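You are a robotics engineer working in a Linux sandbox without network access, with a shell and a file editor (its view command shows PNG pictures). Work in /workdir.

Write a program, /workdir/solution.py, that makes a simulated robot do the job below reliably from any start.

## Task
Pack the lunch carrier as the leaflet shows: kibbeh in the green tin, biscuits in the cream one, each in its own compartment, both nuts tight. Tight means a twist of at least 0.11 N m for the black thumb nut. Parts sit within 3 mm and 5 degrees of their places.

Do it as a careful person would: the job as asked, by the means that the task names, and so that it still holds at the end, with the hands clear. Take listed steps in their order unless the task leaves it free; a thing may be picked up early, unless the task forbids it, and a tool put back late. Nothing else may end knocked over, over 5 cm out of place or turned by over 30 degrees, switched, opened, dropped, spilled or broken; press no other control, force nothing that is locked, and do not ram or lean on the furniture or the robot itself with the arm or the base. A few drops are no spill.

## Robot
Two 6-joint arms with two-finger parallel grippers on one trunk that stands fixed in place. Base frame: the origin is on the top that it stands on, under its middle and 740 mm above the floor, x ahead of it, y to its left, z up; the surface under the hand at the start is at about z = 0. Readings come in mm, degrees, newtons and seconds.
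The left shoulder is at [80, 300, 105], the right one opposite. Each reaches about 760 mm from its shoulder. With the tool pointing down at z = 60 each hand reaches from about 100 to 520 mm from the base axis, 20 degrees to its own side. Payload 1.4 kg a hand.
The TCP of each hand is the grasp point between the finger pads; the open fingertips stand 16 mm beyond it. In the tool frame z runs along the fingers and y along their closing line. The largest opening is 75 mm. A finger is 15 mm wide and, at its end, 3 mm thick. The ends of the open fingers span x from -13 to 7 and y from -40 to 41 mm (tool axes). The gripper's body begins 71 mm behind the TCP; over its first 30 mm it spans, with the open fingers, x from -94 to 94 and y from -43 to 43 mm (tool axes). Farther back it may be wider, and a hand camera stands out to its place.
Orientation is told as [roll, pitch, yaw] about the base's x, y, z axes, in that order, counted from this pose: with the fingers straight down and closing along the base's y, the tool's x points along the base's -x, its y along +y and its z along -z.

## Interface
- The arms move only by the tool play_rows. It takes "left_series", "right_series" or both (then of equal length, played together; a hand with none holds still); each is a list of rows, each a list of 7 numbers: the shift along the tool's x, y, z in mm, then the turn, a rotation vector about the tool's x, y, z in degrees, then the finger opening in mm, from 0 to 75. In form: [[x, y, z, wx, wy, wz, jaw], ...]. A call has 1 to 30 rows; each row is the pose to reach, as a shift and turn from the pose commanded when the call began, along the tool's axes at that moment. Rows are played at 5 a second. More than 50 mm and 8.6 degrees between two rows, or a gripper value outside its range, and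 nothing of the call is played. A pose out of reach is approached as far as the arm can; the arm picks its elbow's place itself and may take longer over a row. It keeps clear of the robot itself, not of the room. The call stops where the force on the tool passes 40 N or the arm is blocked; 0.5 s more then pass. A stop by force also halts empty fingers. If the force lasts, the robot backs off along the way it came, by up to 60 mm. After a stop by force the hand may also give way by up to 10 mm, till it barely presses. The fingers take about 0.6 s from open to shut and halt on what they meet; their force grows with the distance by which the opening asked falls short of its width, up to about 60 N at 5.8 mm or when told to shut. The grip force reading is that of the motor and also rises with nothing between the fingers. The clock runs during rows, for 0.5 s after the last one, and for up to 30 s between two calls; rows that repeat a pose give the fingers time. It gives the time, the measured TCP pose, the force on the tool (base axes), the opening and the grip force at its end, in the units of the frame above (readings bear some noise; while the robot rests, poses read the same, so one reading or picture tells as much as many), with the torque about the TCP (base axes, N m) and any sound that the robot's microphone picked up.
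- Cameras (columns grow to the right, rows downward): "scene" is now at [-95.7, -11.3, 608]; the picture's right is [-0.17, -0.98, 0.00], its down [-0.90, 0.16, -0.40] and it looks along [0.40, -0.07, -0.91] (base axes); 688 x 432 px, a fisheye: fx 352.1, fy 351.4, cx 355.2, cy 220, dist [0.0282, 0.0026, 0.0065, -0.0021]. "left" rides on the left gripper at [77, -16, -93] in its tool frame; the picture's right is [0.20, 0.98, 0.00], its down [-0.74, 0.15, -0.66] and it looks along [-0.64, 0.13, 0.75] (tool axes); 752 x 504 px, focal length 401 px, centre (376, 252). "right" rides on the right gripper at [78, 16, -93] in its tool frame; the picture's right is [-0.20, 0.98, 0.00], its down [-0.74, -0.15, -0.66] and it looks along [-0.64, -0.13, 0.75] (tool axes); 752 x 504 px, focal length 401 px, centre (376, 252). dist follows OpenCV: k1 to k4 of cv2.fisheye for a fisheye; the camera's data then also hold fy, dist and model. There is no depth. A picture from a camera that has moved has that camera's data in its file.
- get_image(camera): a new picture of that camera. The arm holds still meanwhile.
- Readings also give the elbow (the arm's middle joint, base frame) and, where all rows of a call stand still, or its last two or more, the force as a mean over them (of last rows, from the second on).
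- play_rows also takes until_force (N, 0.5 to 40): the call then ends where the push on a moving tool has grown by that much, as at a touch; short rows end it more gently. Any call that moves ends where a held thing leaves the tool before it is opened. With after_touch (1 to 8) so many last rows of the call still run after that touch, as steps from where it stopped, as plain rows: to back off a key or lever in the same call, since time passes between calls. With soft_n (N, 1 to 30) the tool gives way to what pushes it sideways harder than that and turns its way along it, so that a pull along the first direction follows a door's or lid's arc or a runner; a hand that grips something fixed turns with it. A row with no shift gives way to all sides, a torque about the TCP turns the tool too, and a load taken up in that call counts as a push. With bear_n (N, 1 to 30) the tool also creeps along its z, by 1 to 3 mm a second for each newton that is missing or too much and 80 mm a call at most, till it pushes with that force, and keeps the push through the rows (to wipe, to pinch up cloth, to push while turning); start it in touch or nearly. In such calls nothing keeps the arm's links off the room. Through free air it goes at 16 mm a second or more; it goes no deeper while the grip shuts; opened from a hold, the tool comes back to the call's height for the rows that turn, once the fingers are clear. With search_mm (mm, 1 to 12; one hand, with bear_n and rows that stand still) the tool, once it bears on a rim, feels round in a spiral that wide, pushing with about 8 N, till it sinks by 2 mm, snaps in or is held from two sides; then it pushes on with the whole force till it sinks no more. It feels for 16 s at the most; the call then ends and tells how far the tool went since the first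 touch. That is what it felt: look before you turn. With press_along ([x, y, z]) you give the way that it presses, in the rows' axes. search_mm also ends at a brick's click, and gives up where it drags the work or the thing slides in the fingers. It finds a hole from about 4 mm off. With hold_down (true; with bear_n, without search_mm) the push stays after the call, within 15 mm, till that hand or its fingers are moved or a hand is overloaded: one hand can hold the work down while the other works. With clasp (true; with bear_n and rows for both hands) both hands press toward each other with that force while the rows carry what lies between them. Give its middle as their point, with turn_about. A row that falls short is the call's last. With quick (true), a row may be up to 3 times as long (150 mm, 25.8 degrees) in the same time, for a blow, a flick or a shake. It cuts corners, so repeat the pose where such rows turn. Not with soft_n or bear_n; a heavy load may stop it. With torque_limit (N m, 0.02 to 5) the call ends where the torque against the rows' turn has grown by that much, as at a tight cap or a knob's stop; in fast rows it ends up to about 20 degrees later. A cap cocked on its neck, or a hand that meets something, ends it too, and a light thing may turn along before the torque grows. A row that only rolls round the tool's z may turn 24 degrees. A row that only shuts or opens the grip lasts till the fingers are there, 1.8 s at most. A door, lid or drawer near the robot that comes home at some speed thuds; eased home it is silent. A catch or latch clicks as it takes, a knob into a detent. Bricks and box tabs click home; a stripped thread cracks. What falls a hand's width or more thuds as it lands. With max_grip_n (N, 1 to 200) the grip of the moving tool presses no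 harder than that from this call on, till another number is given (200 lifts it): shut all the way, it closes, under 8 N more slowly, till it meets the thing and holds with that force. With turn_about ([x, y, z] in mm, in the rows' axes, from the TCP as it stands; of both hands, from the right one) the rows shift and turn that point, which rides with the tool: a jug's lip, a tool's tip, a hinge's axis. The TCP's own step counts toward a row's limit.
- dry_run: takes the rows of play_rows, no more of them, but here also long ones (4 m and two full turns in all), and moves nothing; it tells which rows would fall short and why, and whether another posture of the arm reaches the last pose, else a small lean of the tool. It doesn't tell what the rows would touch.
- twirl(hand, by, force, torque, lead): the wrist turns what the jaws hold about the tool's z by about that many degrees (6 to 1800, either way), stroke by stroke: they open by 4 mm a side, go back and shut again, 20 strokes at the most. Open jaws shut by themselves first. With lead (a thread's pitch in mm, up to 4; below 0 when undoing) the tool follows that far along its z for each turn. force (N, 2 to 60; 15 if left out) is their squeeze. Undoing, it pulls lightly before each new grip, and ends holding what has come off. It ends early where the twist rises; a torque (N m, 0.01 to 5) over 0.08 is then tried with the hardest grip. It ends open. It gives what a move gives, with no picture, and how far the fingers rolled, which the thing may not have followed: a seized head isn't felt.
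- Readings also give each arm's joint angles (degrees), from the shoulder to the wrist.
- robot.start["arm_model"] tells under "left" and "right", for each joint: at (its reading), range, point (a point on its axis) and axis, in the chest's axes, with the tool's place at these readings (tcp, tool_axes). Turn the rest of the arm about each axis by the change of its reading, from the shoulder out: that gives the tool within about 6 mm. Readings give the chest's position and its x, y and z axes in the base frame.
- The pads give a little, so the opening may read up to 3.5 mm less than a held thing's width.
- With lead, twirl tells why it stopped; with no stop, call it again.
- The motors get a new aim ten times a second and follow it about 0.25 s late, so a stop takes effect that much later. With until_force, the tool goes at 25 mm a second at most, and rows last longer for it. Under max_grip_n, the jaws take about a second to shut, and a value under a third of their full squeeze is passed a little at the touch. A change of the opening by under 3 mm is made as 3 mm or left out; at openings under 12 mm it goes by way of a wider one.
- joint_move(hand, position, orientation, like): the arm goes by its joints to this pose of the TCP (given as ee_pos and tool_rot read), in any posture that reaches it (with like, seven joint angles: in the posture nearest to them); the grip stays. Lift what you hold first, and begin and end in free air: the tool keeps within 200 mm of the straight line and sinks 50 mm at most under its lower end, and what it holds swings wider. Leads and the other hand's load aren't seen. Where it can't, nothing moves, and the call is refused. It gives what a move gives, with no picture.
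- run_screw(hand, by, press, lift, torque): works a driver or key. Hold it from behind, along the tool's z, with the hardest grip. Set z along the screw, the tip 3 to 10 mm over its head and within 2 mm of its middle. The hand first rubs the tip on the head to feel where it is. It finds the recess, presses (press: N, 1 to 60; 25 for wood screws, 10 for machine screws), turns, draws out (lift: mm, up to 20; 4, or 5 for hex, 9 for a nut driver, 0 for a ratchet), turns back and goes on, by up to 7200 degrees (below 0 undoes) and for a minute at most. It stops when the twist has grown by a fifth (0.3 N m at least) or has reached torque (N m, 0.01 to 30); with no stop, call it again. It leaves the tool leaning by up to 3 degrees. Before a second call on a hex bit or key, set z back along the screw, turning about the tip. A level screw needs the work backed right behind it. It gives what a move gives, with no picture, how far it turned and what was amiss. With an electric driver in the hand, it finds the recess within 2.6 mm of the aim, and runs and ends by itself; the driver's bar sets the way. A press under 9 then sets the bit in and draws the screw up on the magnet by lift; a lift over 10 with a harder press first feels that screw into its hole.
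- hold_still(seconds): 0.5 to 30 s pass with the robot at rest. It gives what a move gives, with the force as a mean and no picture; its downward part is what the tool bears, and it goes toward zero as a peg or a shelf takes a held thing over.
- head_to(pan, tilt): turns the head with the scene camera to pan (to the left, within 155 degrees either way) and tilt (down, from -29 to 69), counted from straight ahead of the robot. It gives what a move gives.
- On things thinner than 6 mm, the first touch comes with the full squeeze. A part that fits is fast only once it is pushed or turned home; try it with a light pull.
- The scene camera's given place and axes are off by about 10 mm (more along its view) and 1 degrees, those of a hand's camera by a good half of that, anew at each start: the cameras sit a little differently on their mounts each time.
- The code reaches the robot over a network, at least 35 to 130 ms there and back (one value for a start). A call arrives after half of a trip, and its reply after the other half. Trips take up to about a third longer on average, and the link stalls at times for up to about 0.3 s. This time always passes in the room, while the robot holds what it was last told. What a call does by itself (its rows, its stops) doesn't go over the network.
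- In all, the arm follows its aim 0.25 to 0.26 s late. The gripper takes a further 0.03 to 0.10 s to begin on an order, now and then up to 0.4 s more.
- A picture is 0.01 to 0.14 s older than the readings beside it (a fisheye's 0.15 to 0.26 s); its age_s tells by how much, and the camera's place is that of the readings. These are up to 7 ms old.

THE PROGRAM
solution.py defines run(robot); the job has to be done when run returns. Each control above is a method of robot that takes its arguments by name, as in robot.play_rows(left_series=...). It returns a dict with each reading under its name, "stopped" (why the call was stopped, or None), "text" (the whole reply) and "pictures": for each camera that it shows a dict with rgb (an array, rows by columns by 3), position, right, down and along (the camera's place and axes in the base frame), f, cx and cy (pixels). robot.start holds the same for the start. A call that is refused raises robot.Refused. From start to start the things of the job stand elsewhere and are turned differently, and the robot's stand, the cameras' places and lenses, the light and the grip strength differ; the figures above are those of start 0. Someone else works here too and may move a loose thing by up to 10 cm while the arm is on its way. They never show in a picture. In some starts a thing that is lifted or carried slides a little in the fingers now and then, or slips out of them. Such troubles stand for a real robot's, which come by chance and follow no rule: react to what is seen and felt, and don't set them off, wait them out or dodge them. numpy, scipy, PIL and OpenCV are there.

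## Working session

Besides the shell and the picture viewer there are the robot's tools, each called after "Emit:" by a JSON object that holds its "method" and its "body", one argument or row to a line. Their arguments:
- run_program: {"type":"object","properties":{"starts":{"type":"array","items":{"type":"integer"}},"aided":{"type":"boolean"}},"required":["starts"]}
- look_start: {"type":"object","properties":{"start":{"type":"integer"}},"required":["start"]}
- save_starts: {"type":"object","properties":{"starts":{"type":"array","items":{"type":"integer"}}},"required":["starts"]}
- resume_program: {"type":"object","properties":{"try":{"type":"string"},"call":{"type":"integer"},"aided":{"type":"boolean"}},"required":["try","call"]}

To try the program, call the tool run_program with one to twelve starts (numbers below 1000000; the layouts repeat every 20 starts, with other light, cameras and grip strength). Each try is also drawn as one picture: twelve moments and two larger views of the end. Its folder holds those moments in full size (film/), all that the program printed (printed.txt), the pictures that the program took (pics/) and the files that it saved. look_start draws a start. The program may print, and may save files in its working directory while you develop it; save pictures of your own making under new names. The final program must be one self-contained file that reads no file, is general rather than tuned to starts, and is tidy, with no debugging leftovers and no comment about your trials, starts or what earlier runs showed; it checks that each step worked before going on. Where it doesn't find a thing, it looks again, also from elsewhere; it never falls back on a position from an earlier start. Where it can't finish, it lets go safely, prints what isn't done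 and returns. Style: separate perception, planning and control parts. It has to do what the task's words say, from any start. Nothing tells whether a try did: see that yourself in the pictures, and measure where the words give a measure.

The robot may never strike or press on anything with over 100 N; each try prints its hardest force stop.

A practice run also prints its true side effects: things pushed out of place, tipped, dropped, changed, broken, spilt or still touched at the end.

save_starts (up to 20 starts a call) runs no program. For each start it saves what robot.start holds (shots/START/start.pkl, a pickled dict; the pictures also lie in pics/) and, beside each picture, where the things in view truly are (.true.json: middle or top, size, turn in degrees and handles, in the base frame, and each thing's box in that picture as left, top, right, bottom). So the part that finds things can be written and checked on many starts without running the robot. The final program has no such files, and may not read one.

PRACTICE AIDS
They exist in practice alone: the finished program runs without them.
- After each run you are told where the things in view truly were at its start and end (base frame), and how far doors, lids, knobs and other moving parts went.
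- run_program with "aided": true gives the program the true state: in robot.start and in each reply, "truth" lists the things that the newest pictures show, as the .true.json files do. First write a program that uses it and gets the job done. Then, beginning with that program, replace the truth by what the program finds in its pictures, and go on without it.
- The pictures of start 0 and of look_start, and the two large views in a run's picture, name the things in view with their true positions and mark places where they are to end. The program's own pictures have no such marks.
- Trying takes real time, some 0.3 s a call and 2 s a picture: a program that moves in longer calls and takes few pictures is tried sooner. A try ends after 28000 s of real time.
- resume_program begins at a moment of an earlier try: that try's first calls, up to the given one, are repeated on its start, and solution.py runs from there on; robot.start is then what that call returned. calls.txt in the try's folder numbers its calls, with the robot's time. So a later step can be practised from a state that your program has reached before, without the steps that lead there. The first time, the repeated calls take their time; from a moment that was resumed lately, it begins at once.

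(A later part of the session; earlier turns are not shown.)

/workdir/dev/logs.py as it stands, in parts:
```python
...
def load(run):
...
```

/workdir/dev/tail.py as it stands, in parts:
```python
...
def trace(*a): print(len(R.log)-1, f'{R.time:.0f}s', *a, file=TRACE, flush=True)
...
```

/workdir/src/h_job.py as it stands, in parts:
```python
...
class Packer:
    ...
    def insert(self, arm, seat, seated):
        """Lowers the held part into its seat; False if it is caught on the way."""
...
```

```bash
cd /workdir && cat > dev/tr.sh <<'E'
#!/bin/bash
# usage: tr.sh RUN from to
awk -v a=$2 -v b=$3 '$1>=a && $1<=b && $1+0==$1' /workdir/runs/$1/trace.txt | sed -E 's/ [0-9]+s / /; s/ +/ /g; s/\[ /[/g' | cut -c1-${4:-170}
E
chmod +x dev/tr.sh; dev/tr.sh 029_start0 57 57 700 | head -1;  dev/tr.sh 029_start0 58 420
```

```text
57 take_stock green tin err[-0.5 0.2 -2.5] y0.1 t1.1/0; cream tin err[0.2 1.4 -0.9] y-0.1 t0.6/0; lid err[-1.6 -1.7 -3.3] t0.7/0; handle err[-2.2 -1. -3.2] y-0.1 t0.8/0; kibbeh err[2. -2.4 -6.8] t0.3/0; kibbeh err[-5.3 -1.1 3.3] t0.2/0; kibbeh err[-3.7 -0.7 3.2] t0.2/0; kibbeh err[-3. -1. 1.9] t0.2/0; biscuit err[-10.5 -4.1 6.4] t0.2/0; biscuit err[-1.1 -1.3 -1.5] t0.1/0; biscuit err[60.3 -185.8 -4.6] t0.1/0; biscuit err[-7.1 -2.8 -4.8] t0.1/0; nut err[-0.9 -3.8 -5. ] t0.1/0; nut err[-0.8 -3.5 -5.7] t0.1/0; frame err[2.1 0.1 0. ] y-0.2 t0.4/0
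60 fit71 fit_either_way m0.82 green tin err[0.7 0.3 -1.7] y-0.0 t0.9/0
60 choose left lean0 cost2.4 at[256.7 302.3 26.3]
63 fit72 follow m0.77 green tin err[0.9 0.5 -1.8] y0.2 t0.9/0
78 descend left -1.2 err[0.1 0.6 -1.2 -0. -0. 0.2]
79 grip jaw0 gap2.2 f60.6
82 fit73 follow_held m0.82 green tin err[1.7 -0.2 -1.8] y-0.2 t0.8/0
82 seat [0. 0. 8.] heading-90
85 fit74 follow_held m0.55 green tin err[4. 0.3 1.8] y0.1 t0.7/4
85 fit75 measure m0.71 frame err[2.6 -0.1 1. ] y-0.3 t0.3/0
87 descend left -0.8 err[-0.1 -0. -0.8 -0. 0. 0. ]
89 fit76 follow_held m0.54 green tin err[4.9 0.4 1.4] y-0.1 t0.3/4
89 fit77 measure m0.68 frame err[3.2 0. 1.1] y-0.3 t0.3/0
97 descend left -0.9 err[0.4 0.5 -0.9 0. -0. 0. ]
99 fit78 follow_held m0.54 green tin err[4.4 0.6 1.3] y-0.3 t0.3/4
99 fit79 measure m0.65 frame err[3. -0.3 1.2] y-0.3 t0.4/0
129 descend left 1.1 err[-0.7 -0.7 1.1 -0.5 -0.3 0. ]
133 fit80 measure m0.74 frame err[3.1 -0.8 1.5] y-0.2 t0.4/0 green tin err[3. -1. 1.5] y-0.3 t0.5/0
133 accept [0.1 0.8 -0. -0.1 0.1 -0.1]
133 accept True
133 advance kibbeh
133 choose left lean12 cost3.6 at[150.3 -101.7 16.2]
136 fit81 fit_either_way m0.90 kibbeh err[2.8 -1.9 4. ] t0.7/0
136 fit82 fit_either_way m0.55 kibbeh err[5.6 4.1 12.2] t85.6/0
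136 choose left lean12 cost3.4 at[156.8 -102.9 17. ]
139 fit83 follow m0.89 kibbeh err[4.2 -2.1 3.9] t0.0/0
148 descend left -0.6 err[-0.8 -0.2 -0.6 0.1 -0.1 -0.1]
170 grip jaw29.5 gap29.3 f0.1
173 fit84 follow_held m0.72 kibbeh err[1.2 -5. 1.1] t8.0/0
173 TROUBLE advance Trouble('the kibbeh has left the fingers')
176 fit85 follow_held m0.71 kibbeh err[3.1 -5.4 0.9] t7.9/0
177 !! {'heard': 'thud'}
179 take_stock cream tin err[0.2 1.4 -0.9] y-0.1 t0.6/0; lid err[-1.6 -1.7 -3.3] t0.7/0; handle err[-2.2 -1. -3.2] y-0.1 t0.8/0; kibbeh err[2. -2.4 -6.8] t0.3/0; kibbeh e
179 advance kibbeh
179 choose left lean12 cost3.9 at[394.7 -1.1 16.3]
182 fit87 fit_either_way m0.91 kibbeh err[2.2 -1.1 0.3] t0.3/0
182 fit88 fit_either_way m0.70 kibbeh err[-0.2 1.1 3.7] t89.6/0
182 fit89 fit_either_way m0.95 kibbeh err[2.5 -0.8 -0.1] t1.0/0
182 choose left lean12 cost3.5 at[402.2 -1.1 13.3]
185 fit90 follow m0.89 kibbeh err[3.9 -0.2 0.4] t1.0/0
194 descend left 0.6 err[0.1 -0.6 0.6 -0.1 -0.1 0.1]
206 !! {'stopped': 'stopped in row 1 (left hand): the held thing left the tool; the commanded pose is now the measured one'}
206 TROUBLE grip Halt('stopped in row 1 (left hand): the held thing left the tool; the commanded pose is now the measured one')
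210 take_stock cream tin err[0.2 1.4 -0.9] y-0.1 t0.6/0; lid err[-1.6 -1.7 -3.3] t0.7/0; handle err[-2.2 -1. -3.2] y-0.1 t0.8/0; kibbeh err[2. -2.4 -6.8] t0.3/0; kibbeh e
210 advance kibbeh
210 choose left lean12 cost3.9 at[403.9 -0.2 13.4]
213 fit91 fit_either_way m0.93 kibbeh err[3.1 0.5 0.8] t0.3/0
213 fit92 fit_either_way m0.71 kibbeh err[1.3 3.5 4.7] t90.3/0
213 fit93 fit_either_way m0.95 kibbeh err[3.3 0.3 0.1] t0.9/0
213 choose left lean12 cost3.5 at[404.1 -0.5 13.8]
216 fit94 follow m0.88 kibbeh err[2.4 -1.2 0.8] t0.8/0
225 descend left 1.7 err[0. -0.4 1.7 0. 0. -0.2]
235 grip jaw32.5 gap32.6 f1.9
238 fit95 follow_held m0.96 kibbeh err[3.6 -1.9 -0.2] t1.4/0
238 seat [-23. 23. 12.] heading-45
241 fit96 follow_held m0.98 kibbeh err[4.6 -0.7 -0.2] t0.6/1
241 fit97 measure m0.72 frame err[3.7 -0.9 1.1] y-0.5 t0.4/0 green tin err[3.6 -0.9 1.1] y-0.4 t0.7/0
244 descend left 1.5 err[0.8 0.9 1.5 -0.1 0.2 -0. ]
246 fit98 follow_held m0.97 kibbeh err[4.1 -1.6 0.2] t1.0/2
246 fit99 measure m0.73 frame err[3. -1.4 1.3] y-0.6 t0.5/0 green tin err[2.9 -1.3 1.4] y-0.5 t0.7/0
250 descend left 0.0 err[-0.1 -0.3 0. -0. 0.1 -0.1]
252 fit100 follow_held m0.97 kibbeh err[3.7 -1.9 0.5] t1.0/2
252 fit101 measure m0.73 frame err[2.5 -1.4 1.3] y-0.7 t0.6/0 green tin err[2.4 -1.3 1.3] y-0.6 t0.7/0
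270 descend left -0.3 err[-0.5 0.1 -0.3 0.2 0. 0. ]
274 fit102 measure m0.71 frame err[2.4 -1.8 1.4] y-0.5 t0.5/0 kibbeh err[1.6 -0.7 2.5] t0.5/0
274 accept [-2.1 2.7 1.1 0.2 -0.8 0.1]
274 accept True
274 advance kibbeh
274 choose right lean24 cost4.3 at[309. -110.4 14.2]
278 fit103 fit_either_way m0.93 kibbeh err[1.4 0.4 -2.4] t1.7/0
278 fit104 fit_either_way m0.75 kibbeh err[2. 1.7 -3.9] t90.1/0
278 choose right lean24 cost3.8 at[308.4 -107.6 18.6]
281 fit105 follow m0.90 kibbeh err[1.3 0.6 -2.2] t1.3/0
291 descend left -0.5 err[-0.2 0.5 -0.5 -0.2 0.3 0. ]
301 grip jaw32.5 gap31.4 f6.0
304 fit106 follow_held m0.97 kibbeh err[4.4 2. -3.5] t1.6/0
304 seat [23. 23. 12.] heading45
307 fit107 follow_held m0.97 kibbeh err[5.7 3.6 -1.7] t0.5/2
307 fit108 measure m0.78 frame err[1.9 1.6 -0.1] y-1.0 t0.3/0 kibbeh err[2.7 2.8 -0.5] t2.1/0
310 descend left 1.0 err[-0.7 0.4 1. 0.3 -0.2 0.1]
312 fit109 follow_held m0.96 kibbeh err[5.1 3.1 -2. ] t0.8/3
312 fit110 measure m0.79 frame err[1.5 2. 0. ] y-0.9 t0.2/0 kibbeh err[2.1 2.5 0.1] t1.0/0
330 descend left 0.3 err[0.4 -0. 0.3 0. -0. -0. ]
334 fit111 measure m0.76 frame err[2.3 1.8 0.5] y-1.2 t0.5/0 kibbeh err[2.4 4. -0.1] t3.2/0
334 accept [-4.5 -2.6 1. -1. 0.7 -0.2]
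334 accept True
334 advance kibbeh
334 choose right lean24 cost5.0 at[475.3 25.3 13.1]
337 fit112 fit_either_way m0.87 kibbeh err[2.8 -1.8 -1.9] t1.4/0
337 fit113 fit_either_way m0.66 kibbeh err[-4.1 -0.1 3. ] t89.3/0
337 choose right lean24 cost4.5 at[474.8 23.2 11.1]
340 fit114 follow m0.90 kibbeh err[3.3 -2.3 -2. ] t1.8/0
351 descend left -1.8 err[0.5 -1.2 -1.8 0.1 0.2 -0. ]
373 grip jaw29.5 gap30.0 f0.2
376 fit115 follow_held m0.87 kibbeh err[8.4 -1.6 -5.3] t6.0/0
376 seat [-23. -23. 12.] heading45
379 fit116 follow_held m0.91 kibbeh err[8.7 4.7 -3.4] t1.8/6
379 fit117 measure m0.73 frame err[3.7 1.9 0.6] y-1.0 t0.8/0 kibbeh err[2.7 0.8 1.2] t1.1/0
382 descend left -0.3 err[0.3 -0.8 -0.3 -0.2 -0.1 0. ]
384 fit118 follow_held m0.88 kibbeh err[9.6 4.2 -4.2] t2.1/10
384 fit119 measure m0.72 frame err[3.9 1.8 0.5] y-1.1 t0.9/0 kibbeh err[4.4 2.6 -0. ] t2.3/0
388 descend left 0.9 err[-0.7 -0.2 0.9 -0. -0.1 0.1]
390 fit120 follow_held m0.89 kibbeh err[8.3 5. -4.4] t7.1/15
390 fit121 measure m0.73 frame err[1.7 1.7 0. ] y-0.3 t0.8/0 kibbeh err[1.3 1.4 1.3] t0.7/0
393 descend left 1.5 err[0.6 -0.4 1.5 -0. -0. -0.2]
395 fit122 follow_held m0.48 kibbeh err[0. -3.1 44.2] t2.1/123
395 TROUBLE seat Trouble('the kibbeh has left the fingers')
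398 fit123 follow_held m0.44 kibbeh err[5.4 -4.2 108.2] t3.5/102
398 advance kibbeh
398 seat [23. -23. 12.] heading121
401 fit124 follow_held m0.44 kibbeh err[6.4 -46.7 48.4] t2.9/0
401 TROUBLE seat Trouble('the kibbeh has left the fingers')
404 fit125 follow_held m0.39 kibbeh err[5.1 -39.6 107.4] t8.3/0
406 take_stock cream tin err[0.2 1.4 -0.9] y-0.1 t0.6/0; lid err[-1.6 -1.7 -3.3] t0.7/0; handle err[-2.2 -1. -3.2] y-0.1 t0.8/0; biscuit err[-10.5 -4.1 6.4] t0.2/0; biscu
406 advance kibbeh
406 choose left lean0 cost1.5 at[344.4 467.7 12.4]
409 fit126 fit_either_way m0.59 kibbeh err[0.3 -2.1 -7.1] t1.6/0
409 fit127 fit_either_way m0.54 kibbeh err[0.7 -0.6 -4.3] t91.8/0
409 choose left lean0 cost0.9 at[345.3 463.9 5.9]
412 fit128 follow m0.49 kibbeh err[0.7 -1.6 -5.9] t0.8/0
```

```bash
cd /workdir && cat > /tmp/t.py <<'E'
import sys; sys.path.insert(0,'dev'); import logs
for run in ('029_start0','029_start2','029_start5'):
    L=logs.load(run); seq=[]; prev=None
    for i,l in enumerate(L):
        if l['call']=='play_rows' and 'out' in l:
            k=[x for x in l['kw'] if 'series' in x][0]; rows=l['kw'][k]; s=k.split('_')[0]; o=l['out']
            if len(rows)==1 and max(map(abs,rows[0][:6]))<1e-6 and 28<rows[0][6]<39:
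                if rows[0][6]<38: seq.append(f"{rows[0][6]}:{o[s+'_finger_gap']}/{o[s+'_finger_force']}"+('!' if o['stopped'] else ''))
                continue
        if seq and l['call']=='hold_still': o=l['out']; print(run[-1],i,s[0],' '.join(seq),'| lifted',o[s+'_finger_gap'],o[s+'_finger_force']); seq=[]
E
python /tmp/t.py
```

```text
0 172 l 34.5:34.3/0.0 34.0:34.3/0.1 33.5:33.3/0.1 33.0:33.3/0.0 32.5:32.3/0.6 32.0:32.2/0.1 31.5:31.2/0.0 31.0:31.2/0.1 30.5:30.2/0.0 30.0:30.2/0.1 29.5:29.3/0.1 | lifted 29.3 0.6
0 212 l 34.5:34.2/0.0 34.0:34.2/0.1 33.5:33.3/0.9 33.0:33.5/0.0 32.5:32.6/1.5 32.0:32.1/3.0! | lifted 46.1 0.1
0 237 l 34.5:34.2/0.0 34.0:34.2/0.1 33.5:33.2/0.8 33.0:33.3/0.3 32.5:32.6/1.9 | lifted 32.6 2.0
0 303 r 34.5:34.6/0.1 34.0:33.6/0.1 33.5:33.6/0.1 33.0:32.8/0.6 32.5:31.4/6.0 | lifted 31.4 6.2
0 375 r 34.5:34.3/0.1 34.0:34.3/0.1 33.5:33.3/0.2 33.0:32.9/0.1 32.5:32.9/0.1 32.0:31.9/0.0 31.5:31.9/0.1 31.0:30.9/0.0 30.5:30.9/0.0 30.0:30.0/0.3 29.5:30.0/0.2 | lifted 30.0 0.2
0 435 l 34.5:34.6/0.1 34.0:33.6/0.1 33.5:33.6/0.1 33.0:32.8/0.9 32.5:32.8/0.6 32.0:32.2/2.3 | lifted 32.2 2.2
2 171 l 34.5:34.2/0.0 34.0:34.2/0.0 33.5:33.4/0.2 33.0:33.4/0.4 32.5:32.6/2.2 | lifted 32.6 1.1
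2 208 l 34.5:34.7/0.1 34.0:33.8/0.3 33.5:33.8/0.0 33.0:33.0/1.0 32.5:31.4/6.5 | lifted 31.4 6.3
2 271 l 34.5:34.2/0.2 34.0:34.2/0.1 33.5:33.3/0.1 33.0:33.3/0.1 32.5:32.3/0.2 32.0:32.3/0.5 31.5:31.7/1.6 | lifted 31.7 1.6
2 309 l 34.5:34.7/0.0 34.0:33.8/0.1 33.5:33.8/0.1 33.0:32.8/0.3 32.5:32.8/0.0 32.0:32.0/1.0 31.5:30.6/7.1 | lifted 30.6 7.5
2 348 l 34.5:34.6/0.1 34.0:33.4/0.0 33.5:33.4/0.1 33.0:32.6/0.2 32.5:32.6/0.1 32.0:31.8/1.6 | lifted 31.8 1.5
2 413 l 34.5:34.9/0.0 34.0:33.9/0.0 33.5:33.9/0.1 33.0:33.0/0.7 32.5:32.2/1.1 32.0:30.7/6.7 | lifted 30.7 6.9
2 457 l 34.5:34.7/0.0 34.0:33.8/0.2 33.5:33.8/0.0 33.0:33.0/0.1 32.5:31.0/5.8 | lifted 31.0 5.2
5 167 r 34.5:34.0/0.0 34.0:34.0/0.2 33.5:32.9/0.5 33.0:33.3/0.2 32.5:32.6/1.5 32.0:32.2/3.3! | lifted 45.9 0.0
5 192 r 34.5:34.8/0.0 34.0:34.0/0.1 33.5:34.0/0.0 33.0:32.9/0.4 32.5:31.1/5.5 | lifted 31.1 5.7
5 250 l 34.5:34.0/0.0 34.0:34.0/0.1 33.5:32.9/0.2 33.0:33.3/0.2 32.5:32.6/1.8 | lifted 32.6 1.6
5 314 r 34.5:34.0/0.0 34.0:34.0/0.0 33.5:33.3/0.0 33.0:33.3/0.0 32.5:32.2/0.1 32.0:32.6/0.4 31.5:31.8/1.5 31.0:31.4/4.0 | lifted 31.4 3.5
5 373 r 34.5:34.4/0.1 34.0:34.4/0.0 33.5:33.3/0.1 33.0:33.7/0.5 32.5:32.6/1.3 32.0:32.2/3.2 | lifted 32.2 3.2
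5 522 r 34.5:34.0/0.0 34.0:34.0/0.2 33.5:33.3/0.0 33.0:33.3/0.1 32.5:32.6/1.0 32.0:32.6/0.2 31.5:31.8/2.2 | lifted 31.8 3.1
5 587 l 34.5:34.0/0.0 34.0:34.0/0.0 33.5:32.9/0.2 33.0:32.9/0.1 32.5:32.6/2.5 | lifted 32.6 2.5
5 632 l 34.5:34.4/0.1 34.0:33.7/0.0 33.5:33.7/0.1 33.0:32.6/1.1 32.5:32.9/0.0 32.0:32.6/3.0 | lifted 32.6 3.1
5 698 l 34.5:34.4/0.1 34.0:34.4/0.1 33.5:33.3/0.1 33.0:33.3/0.1 32.5:32.6/1.2 32.0:32.2/3.3 | lifted 32.2 3.4
```

```bash
cd /workdir; ls -la . src dev; wc -l src/*.py
```

```text
.:
total 148
drwxr-xr-x  9 agent agent  4096 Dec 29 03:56 .
drwxr-xr-x 22 root  root   4096 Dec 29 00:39 ..
drwxr-xr-x  2 agent agent  4096 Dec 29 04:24 dev
drwxr-xr-x  2 agent agent  4096 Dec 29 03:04 exp
-rwxr-xr-x  1 agent agent   325 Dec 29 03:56 mk.sh
-rwxr-xr-x  1 agent agent   185 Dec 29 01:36 mkexp.sh
drwxr-xr-x  2 agent agent  4096 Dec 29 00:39 pics
drwxr-xr-x 39 agent agent  4096 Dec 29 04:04 runs
drwxr-xr-x 62 agent agent  4096 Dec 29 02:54 shots
-rw-r--r--  1 agent agent 96409 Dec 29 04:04 solution.py
drwxr-xr-x  2 agent agent  4096 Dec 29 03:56 src
drwxr-xr-x  3 agent agent  4096 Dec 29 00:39 start0

dev:
total 132
drwxr-xr-x 2 agent agent 4096 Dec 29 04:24 .
drwxr-xr-x 9 agent agent 4096 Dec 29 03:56 ..
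-rw-r--r-- 1 agent agent 1234 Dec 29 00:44 base0.py
-rw-r--r-- 1 agent agent 5004 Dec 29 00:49 base1.py
-rw-r--r-- 1 agent agent 1617 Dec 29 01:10 cal0.pkl
-rw-r--r-- 1 agent agent 1594 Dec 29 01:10 cal0.py
-rw-r--r-- 1 agent agent 1585 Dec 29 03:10 core.py
-rw-r--r-- 1 agent agent  848 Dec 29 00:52 crop.py
-rw-r--r-- 1 agent agent 1064 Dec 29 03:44 dataset.py
-rw-r--r-- 1 agent agent 1323 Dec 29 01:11 devlog.py
-rw-r--r-- 1 agent agent 8039 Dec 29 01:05 dims.py
-rw-r--r-- 1 agent agent 1426 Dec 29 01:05 errfit.py
-rw-r--r-- 1 agent agent 3309 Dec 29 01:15 exparm.py
-rw-r--r-- 1 agent agent 2669 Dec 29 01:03 finger.pkl
-rw-r--r-- 1 agent agent 2703 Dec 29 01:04 finger3.pkl
-rw-r--r-- 1 agent agent 5187 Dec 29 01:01 finger_ba.py
-rw-r--r-- 1 agent agent 4827 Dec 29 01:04 finger_ba2.py
-rw-r--r-- 1 agent agent 1053 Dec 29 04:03 fits.py
-rw-r--r-- 1 agent agent  717 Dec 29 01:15 logs.py
-rw-r--r-- 1 agent agent 1482 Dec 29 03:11 oldviews.py
-rw-r--r-- 1 agent agent 2959 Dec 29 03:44 plantest.py
-rw-r--r-- 1 agent agent  494 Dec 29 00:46 sheet.py
-rw-r--r-- 1 agent agent 1181 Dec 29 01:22 show.py
-rw-r--r-- 1 agent agent  739 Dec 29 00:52 showlog.py
-rw-r--r-- 1 agent agent  197 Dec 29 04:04 sub.py
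-rw-r--r-- 1 agent agent 5588 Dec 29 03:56 tail.py
-rwxr-xr-x 1 agent agent  182 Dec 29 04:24 tr.sh
-rw-r--r-- 1 agent agent 2112 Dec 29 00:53 vis0.py

src:
total 112
drwxr-xr-x 2 agent agent  4096 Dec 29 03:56 .
drwxr-xr-x 9 agent agent  4096 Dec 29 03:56 ..
-rw-r--r-- 1 agent agent  6378 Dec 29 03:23 a_geometry.py
-rw-r--r-- 1 agent agent 11991 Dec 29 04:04 b_models.py
-rw-r--r-- 1 agent agent 10937 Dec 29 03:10 c_vision.py
-rw-r--r-- 1 agent agent 16686 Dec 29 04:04 d_survey.py
-rw-r--r-- 1 agent agent  7936 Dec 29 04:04 e_calibration.py
-rw-r--r-- 1 agent agent 17486 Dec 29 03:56 f_planning.py
-rw-r--r-- 1 agent agent  6879 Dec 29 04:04 g_control.py
-rw-r--r-- 1 agent agent 12528 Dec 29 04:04 h_job.py
  182 src/a_geometry.py
  280 src/b_models.py
  207 src/c_vision.py
  357 src/d_survey.py
  159 src/e_calibration.py
  346 src/f_planning.py
  159 src/g_control.py
  303 src/h_job.py
 1993 total
```

```bash
cd /workdir; cat src/a_geometry.py src/b_models.py
```

```text
"""Packs the lunch carrier: two filled tins, lid, handle and two tight thumb nuts.

Lengths are in mm and angles in degrees. A pose is a 4x4 matrix in the robot's base frame.
A part's own frame has its origin in the middle of its underside and its x along the posts' line.
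"""
import functools
import itertools
import types
from dataclasses import dataclass

import cv2
import numpy as np
from scipy.optimize import least_squares
from scipy.spatial import ConvexHull

# ======================================================================================
# Geometry
# ======================================================================================

UP = np.array([0.0, 0.0, 1.0])
TOOL_DOWN = np.diag([-1.0, 1.0, -1.0])
SIDES = ("left", "right")


def rotation(vector):
    """Rotation matrix of a rotation vector."""
    return cv2.Rodrigues(np.radians(np.asarray(vector, float)))[0]


def rotation_vector(matrix):
    return np.degrees(cv2.Rodrigues(np.ascontiguousarray(matrix))[0].ravel())


def about_x(angle):
    return rotation([angle, 0, 0])


def about_y(angle):
    return rotation([0, angle, 0])


def about_z(angle):
    return rotation([0, 0, angle])


def pose_of(turn=None, place=(0, 0, 0)):
    pose = np.eye(4)
    if turn is not None:
        pose[:3, :3] = turn
    pose[:3, 3] = place
    return pose


def shift(x=0.0, y=0.0, z=0.0):
    return pose_of(place=(x, y, z))


def twist(step):
    """Pose of a shift (first three numbers) and a rotation vector (last three)."""
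    return pose_of(rotation(step[3:6]), step[:3])


def untwist(pose):
    return np.concatenate([pose[:3, 3], rotation_vector(pose[:3, :3])])


def inverse(pose):
    return pose_of(pose[:3, :3].T, -pose[:3, :3].T @ pose[:3, 3])


def apply(pose, points):
    return np.asarray(points, float) @ pose[:3, :3].T + pose[:3, 3]


def length(vectors):
    return np.linalg.norm(vectors, axis=-1)


def unit(vectors):
    return vectors / (length(vectors)[..., None] + 1e-12)


def wrap(angle, period=360.0):
    return (angle + period / 2) % period - period / 2


def bearing(vector):
    return float(np.degrees(np.arctan2(vector[1], vector[0])))


def yaw_of(pose):
    return bearing(pose[:3, 0])


def tilt_of(pose):
    return float(np.degrees(np.arccos(np.clip(pose[2, 2], -1, 1))))


def upright(place, yaw=0.0):
    return pose_of(about_z(yaw), place)


def turned_about(pose, point, vector):
    """The pose after a rotation about a point, both given in the base frame."""
    turn = rotation(vector)
    return pose_of(turn, point - turn @ point) @ pose


def gap_between(first, second):
    """Distance and angle between two poses."""
    step = untwist(inverse(first) @ second)
    return length(step[:3]), length(step[3:])


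def blend(first, second, share):
    """The pose a share of the straight way from one pose to another."""
    return first @ twist(share * untwist(inverse(first) @ second))


def tool_turn(yaw, pitch=0.0, roll=0.0):
    """Tool orientation: fingers down, leaned away from the hand camera by pitch, turned by yaw."""
    return about_z(yaw) @ about_y(-pitch) @ about_x(roll) @ TOOL_DOWN


class Kinematics:
    """One arm's chain: turntable, three joints in a plane, a sideways wrist joint and the roll."""

    UPPER_ARM, FOREARM, WRIST_LINK, ELBOW_BEND, SHOULDER_OFFSET = 264.0, 252.3, 74.0, 13.76, 20.0
    WRIST_TO_TCP = np.array([44.0, 0.0, 166.2])
    LOW = np.array([-148.0, -88.0, 24.0, -88.0, 2.0, -118.0])
    HIGH = np.array([173.0, 118.0, 175.0, 88.0, 178.0, 118.0])

    def __init__(self, side):
        self.sign = 1 if side == "left" else -1
        self.base = np.array([60.0, 300.0 * self.sign, 105.0])

    def joint_places(self, joints):
        """Shoulder, elbow, forearm's end and wrist centre."""
        slopes = np.radians(np.cumsum(joints[1:4]) - [0, self.ELBOW_BEND, 0])
        links = np.array([self.UPPER_ARM, self.FOREARM, self.WRIST_LINK])
        out = self.SHOULDER_OFFSET + np.concatenate([[0], np.cumsum(links * np.sin(slopes))])
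        up = np.concatenate([[0], np.cumsum(links * np.cos(slopes))])
        azimuth = np.radians(-self.sign * joints[0])
        return self.base + np.stack([out * np.cos(azimuth), out * np.sin(azimuth), up], 1)

    def forward(self, joints):
        turn = (about_z(-self.sign * joints[0]) @ about_y(np.sum(joints[1:4]) - 180)
                @ about_x(self.sign * (joints[4] - 90)) @ about_z(self.sign * joints[5]) @ TOOL_DOWN)
        return pose_of(turn, self.joint_places(joints)[3] + turn @ self.WRIST_TO_TCP)

    def solve(self, pose):
        """Joint angles for a tool pose, or None if it is too far; the limits are not checked."""
        wrist = pose[:3, 3] - pose[:3, :3] @ self.WRIST_TO_TCP - self.base
        azimuth = bearing(wrist)
        local = about_z(-azimuth) @ pose[:3, :3]
        sideways = np.degrees(np.arcsin(np.clip(local[1, 2], -1, 1)))
        slope = np.degrees(np.arctan2(local[0, 2], local[2, 2])) % 360
        out = np.hypot(*wrist[:2]) - self.SHOULDER_OFFSET - self.WRIST_LINK * np.sin(np.radians(slope))
        up = wrist[2] - self.WRIST_LINK * np.cos(np.radians(slope))
        cosine = ((out ** 2 + up ** 2 - self.UPPER_ARM ** 2 - self.FOREARM ** 2)
                  / (2 * self.UPPER_ARM * self.FOREARM))
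        if abs(cosine) > 1:
            return None
        bend = np.arccos(cosine)
        shoulder = np.degrees(np.arctan2(out, up) - np.arctan2(self.FOREARM * np.sin(bend),
                                                               self.UPPER_ARM + self.FOREARM * cosine))
        elbow = np.degrees(bend) + self.ELBOW_BEND
        roll = bearing(((about_y(slope - 180) @ about_x(sideways)).T @ local @ TOOL_DOWN)[:, 0])
        return np.array([-self.sign * azimuth, shoulder, elbow, slope - shoulder - elbow,
                         90 + self.sign * sideways, self.sign * roll])

    def margin(self, joints):
        """How far the nearest joint is from its limit; below zero when out of reach."""
        if joints is None:
            return -99.0
        return float(min(np.min(joints - self.LOW), np.min(self.HIGH - joints)))


def nominal_camera_mount(side):
    """Pose of a hand camera (x right, y down, z along its view) in the tool frame, as designed."""
    swing = about_z(-11.73 if side == "left" else 11.73)
    return pose_of(swing @ about_y(-41.0) @ about_z(90.0), swing @ [79.15, 0.0, -93.5])


# ======================================================================================
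# Models of the things and of the robot
# ======================================================================================

def turned(profile, x=0.0):
    """Corners of a body of revolution about an upright axis, from pairs of radius and height."""
    count = max(12, int(np.pi / np.arccos(1 - 0.08 / max(radius for radius, _ in profile))))
    angles = np.arange(count) * 2 * np.pi / count
    return np.array([(x + radius * np.cos(angle), radius * np.sin(angle), z)
                     for radius, z in profile for angle in angles])


def cylinder(radius, low, high, x=0.0):
    return turned([(radius, low), (radius, high)], x)


def box(xs, ys, zs):
    return np.array(list(itertools.product(xs, ys, zs)), float)


def rod(start, end, radius, count=12):
    """Corners of a round bar between two points."""
    across = np.linalg.svd(np.subtract(end, start)[None])[2][1:]
    angles = np.arange(count) * 2 * np.pi / count
    ring = radius * np.stack([np.cos(angles), np.sin(angles)], 1) @ across
    return np.concatenate([ring + start, ring + end])


class Solid:
    """A convex body given by its corners, perhaps with a convex hollow that opens on its faces."""

    def __init__(self, corners, hollow=None):
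        self.hull = ConvexHull(corners)
        self.corners = corners
        self.planes = np.unique(self.hull.equations.round(5), axis=0)
        self.middle = (corners.min(0) + corners.max(0)) / 2
        self.radius = length(corners - self.middle).max()
        self.hollow = None if hollow is None else Solid(hollow)

    def distance(self, points):
        """How far points are outside, or at least that far; below zero inside."""
        outside = (points @ self.planes[:, :3].T + self.planes[:, 3]).max(-1)
        return outside if self.hollow is None else np.maximum(outside, -self.hollow.distance(points))

    def passage(self, eye, rays, grow):
        """The shares of each ray at which it enters and leaves the body."""
        rates = rays @ self.planes[:, :3].T
        shares = (grow - self.planes[:, :3] @ eye - self.planes[:, 3]) / np.where(rates == 0, 1e-9, rates)
        return np.where(rates < 0, shares, 0).max(1), np.where(rates >= 0, shares, 1).min(1)

    def hides(self, eye, rays, grow):
        enters, leaves = self.passage(eye, rays, grow)
        hidden = enters < leaves
        if self.hollow is not None:
            first, last = self.hollow.passage(eye, rays, 0.3 + abs(grow))
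            hidden &= (first > enters) | (last < leaves)
        return hidden

    def ridges(self):
        """Each edge as its two ends and the outward normals of the two faces that meet there."""
        found = []
        for body in filter(None, (self, self.hollow)):
            faces, corners = body.hull.equations, body.hull.simplices
            flush = np.abs(faces[:, None] - self.planes).max(2).min(1) < 1e-3
            normals = np.where(flush[:, None], 1, -1) * faces[:, :3]
            for first, slot in itertools.product(range(len(faces)), range(3)):
                second = body.hull.neighbors[first, slot]
                if first < second and normals[first] @ normals[second] < 0.9999:
                    found.append([*body.corners[np.delete(corners[first], slot)], normals[first], normals[second]])
        return np.array(found)


class Shape:
    """A union of solids, with points along its edges for matching pictures and for keeping clear."""

    SPACING = 4.0

    def __init__(self, *solids):
        self.solids = [solid if isinstance(solid, Solid) else Solid(solid) for solid in solids]
        self.corners = np.concatenate([solid.corners for solid in self.solids])
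        self.middle = (self.corners.min(0) + self.corners.max(0)) / 2
        self.radius = length(self.corners - self.middle).max()

    def edges(self):
        """Rows of a point, the stretch of edge it stands for and the two normals there."""
        kept = []
        for solid in self.solids:
            rows = np.array([[start + (index + 0.5) / count * (end - start), (end - start) / count, first, second]
                             for start, end, first, second in solid.ridges()
                             for count in [int(np.ceil(length(end - start) / self.SPACING))]
                             for index in range(count)])
            for other in self.solids:
                if other is not solid:
                    probes = rows[:, :1] + 0.3 * rows[:, 2:] - 0.1 * rows[:, :1:-1]
                    rows = rows[other.distance(probes).min(1) > 0]
            kept.append(rows)
        return np.concatenate(kept)

    def cloud(self):
        """Surface points about 3 mm apart."""
        points = np.concatenate([self.edges[:, 0], self.corners])
        return points[np.unique(np.round(points / 3.5), axis=0, return_index=True)[1]]

    def edges_seen_from(self, eye):
        """Points and stretches of the edges that face an eye, and which of them are outlines."""
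        points, stretches, normals = self.edges[:, 0], self.edges[:, 1], self.edges[:, 2:]
        facing = (np.einsum("nfi,ni->nf", normals, eye - points) > 0).sum(1)
        sharp = (normals[:, 0] * normals[:, 1]).sum(1) < 0.5
        seen = (facing == 1) | (sharp & (facing == 2))
        return points[seen], stretches[seen], facing[seen] == 1

    def hides(self, eye, points, grow):
        """Which points the shape, grown by a margin, hides from an eye."""
        rays = points - eye
        directions = unit(rays)
        hidden = np.zeros(len(points), bool)
        for solid in self.solids:
            offset = solid.middle - eye
            near = offset @ offset - (directions @ offset) ** 2 < (solid.radius + 2 * abs(grow)) ** 2
            near &= ~hidden
            if near.any():
                hidden[near] = solid.hides(eye, rays[near], grow)
        return hidden

    def distance(self, points):
        """How far each point is from the shape, at least."""
        return np.min([solid.distance(points) for solid in self.solids], 0)

    def clearance(self, pose, points, enough=30.0):
        """How far the shape, at a pose, keeps from all these points; no more than enough."""
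        local = (points - pose[:3, 3]) @ pose[:3, :3]
        local = local[np.all((local > self.corners.min(0) - enough) & (local < self.corners.max(0) + enough), 1)]
        return float(self.distance(local).min(initial=enough))

    def lowest(self, pose):
        return float((self.corners @ pose[2, :3]).min() + pose[2, 3])


POST_X, POST_TOP, LID_TOP, THREAD_START = 78.0, 112.0, 92.0, 103.9
BOARD_HEIGHT = 8.0
ENDS = (1, -1)


def frame_shape():
    return Shape(cylinder(63, 0, 8), box((-88, 88), (-11, 11), (0, 8)),
                 *[turned([(3, 8), (3, POST_TOP - 0.8), (2.2, POST_TOP)], end * POST_X) for end in ENDS])


def tin_shape():
    return Shape(Solid(cylinder(60, 0, 40), cylinder(57, 4, 40)),
                 box((-57, 57), (-1.5, 1.5), (4, 13.5)), box((-1.5, 1.5), (-57, 57), (4, 13.5)),
                 *[Solid(cylinder(9, 22, 34, end * POST_X), cylinder(4, 22, 34, end * POST_X)) for end in ENDS],
                 *[box((end * 59, end * 71), (-6, 6), (24, 32)) for end in ENDS])


def lid_shape():
    return Shape(cylinder(55, 0, 6), cylinder(60, 6, 9), cylinder(10.5, 9, 28))


def handle_shape():
    solids = [rod((-24, 0, 46), (24, 0, 46), 8, 24)]
    for end in ENDS:
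        solids += [Solid(cylinder(11, 0, 6, end * POST_X), cylinder(3.7, 0, 6, end * POST_X)),
                   box((end * 35.5, end * 73), (-9.4, 9.4), (0, 6)),
                   rod((end * 42, 0, 5), (end * 33, 0, 44), 3), rod((end * 34, 0, 46), (end * 23, 0, 46), 3)]
    return Shape(*solids)


def nut_shape():
    return Shape(Solid(cylinder(13, 8, 19), cylinder(3.3, 8, 19)), Solid(cylinder(7, 0, 8), cylinder(3.3, 0, 8)))


def kibbeh_shape():
    return Shape(turned([(11.5, 0), (15, 1.6), (16.5, 5), (16.5, 21), (15, 24.4), (11.5, 26)]))


def biscuit_shape():
    return Shape(turned([(15, 0), (17, 4), (17, 10), (15, 17), (10.5, 23), (5, 25.7), (1, 26)]))


FINGER_TIP = np.concatenate([box((-7, 6), (0, 2.5), [15]), box((-14, 6), (0, 4.5), [5]), box((-35, 6), (0, 9), [-18])])
FINGER_ROOT = np.concatenate([box((-35, 6), (0, 9), [-18]), box((-54, 6), (0, 18), [-39]),
                              box((-70, 6), (0, 25), [-55, -71])])
HAND_BODY = [Solid(box((-94, 94), (-43, 43), (-101, -71))), Solid(rod((-44, 0, -100), (-44, 0, -200), 42, 8)),
             Solid(box((-40, 100), (-36, 36), (-135, -76)))]


@functools.lru_cache(maxsize=None)
def finger_shape(gap):
    return Shape(*[(piece + [0, gap / 2, 0]) * [1, end, 1] for piece in (FINGER_TIP, FINGER_ROOT) for end in ENDS])


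HAND = Shape(*HAND_BODY)


def arm_shape(kinematics, joints):
    """The links of an arm, somewhat thicker than they are, in the base frame."""
    places = kinematics.joint_places(joints)
    return Shape(*[rod(start - 40 * unit(end - start), end + 45 * unit(end - start), 58, 8)
                   for start, end in zip(places, places[1:])])


MAST = Shape(cylinder(58, 0, 14), rod((0, 0, 0), (-14, 0, 55), 48, 12), rod((0, 0, 0), (-150, 0, 570), 28, 8))
STANDS = Shape(*[piece for y in (300, -300)
                 for piece in (box((15, 105), (y - 105, y + 105), (0, 12)), rod((60, y, 0), (60, y, 105), 50, 12))])
FIXTURES = np.concatenate([MAST.cloud, STANDS.cloud])


def disc_points(radii, z):
    return np.array([(radius * np.cos(angle), radius * np.sin(angle), z)
                     for radius in radii for angle in np.radians(np.arange(0, 360, 30))])


@dataclass(eq=False)
class Kind:
    """What a sort of thing looks like.

    tint is its colour against the table's wood, as logarithms of brightness, red over green and green
    over blue; patch holds points that show this colour, and spot the radii within which and beyond
    which it is seen and not seen from above. turns are the yaws at which it looks the same.
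    """
    name: str
    count: int
    shape: Shape
    tint: tuple
    leeway: tuple
    patch: np.ndarray
    spot: tuple
    turns: tuple = tuple(range(0, 360, 15))
    tilts: tuple = (0,)

    @property
    def round(self):
        return len(self.turns) > 2

    @property
    def small(self):
        return self.shape.radius < 40


FRAME = Kind("frame", 1, frame_shape(), (0.08, -0.21, -0.31), (0.3, 0.08, 0.08), disc_points((20, 45), 8), (52, 75), (0, 180))
GREEN_TIN = Kind("green tin", 1, tin_shape(), (-0.7, -1.3, 0.05), (0.6, 0.5, 0.25), disc_points((20, 45), 28), (52, 85), (0, 180))
CREAM_TIN = Kind("cream tin", 1, GREEN_TIN.shape, (0.1, -0.17, -0.02), (0.6, 0.045, 0.1), GREEN_TIN.patch, (52, 85), (0, 180))
LID = Kind("lid", 1, lid_shape(), (-0.3, -0.16, -0.24), (0.45, 0.07, 0.09), disc_points((35, 50), 9), (50, 70))
HANDLE = Kind("handle", 1, handle_shape(), (-0.05, 0.35, 0.4), (0.4, 0.2, 0.3), box((-16, -8, 0, 8, 16), (-2, 2), [46]), (7, 30), (0, 180))
KIBBEH = Kind("kibbeh", 4, kibbeh_shape(), (-0.85, 0.4, 0.05), (0.35, 0.13, 0.2), disc_points((4, 8), 13), (13, 28), tilts=(0, 90))
BISCUIT = Kind("biscuit", 4, biscuit_shape(), (0.5, -0.13, -0.03), (0.3, 0.1, 0.2), disc_points((4, 8), 13), (11, 26))
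NUT = Kind("nut", 2, nut_shape(), (-1.9, -0.24, -0.43), (0.55, 0.17, 0.2), disc_points((4, 7), 12), (9, 22), tilts=(0, 90, 180))
KINDS = (FRAME, GREEN_TIN, CREAM_TIN, LID, HANDLE, KIBBEH, BISCUIT, NUT)


@dataclass(eq=False)
class Thing:
    kind: Kind
    pose: np.ndarray
    doubt: np.ndarray = None

    @property
    def shape(self):
        return self.kind.shape

    @property
    def middle(self):
        return apply(self.pose, self.shape.middle)

    @property
    def bottom(self):
        return self.shape.lowest(self.pose)

    @property
    def top(self):
        return float(apply(self.pose, self.shape.corners)[:, 2].max())

    @property
    def standing(self):
        return tilt_of(self.pose) < 35
```

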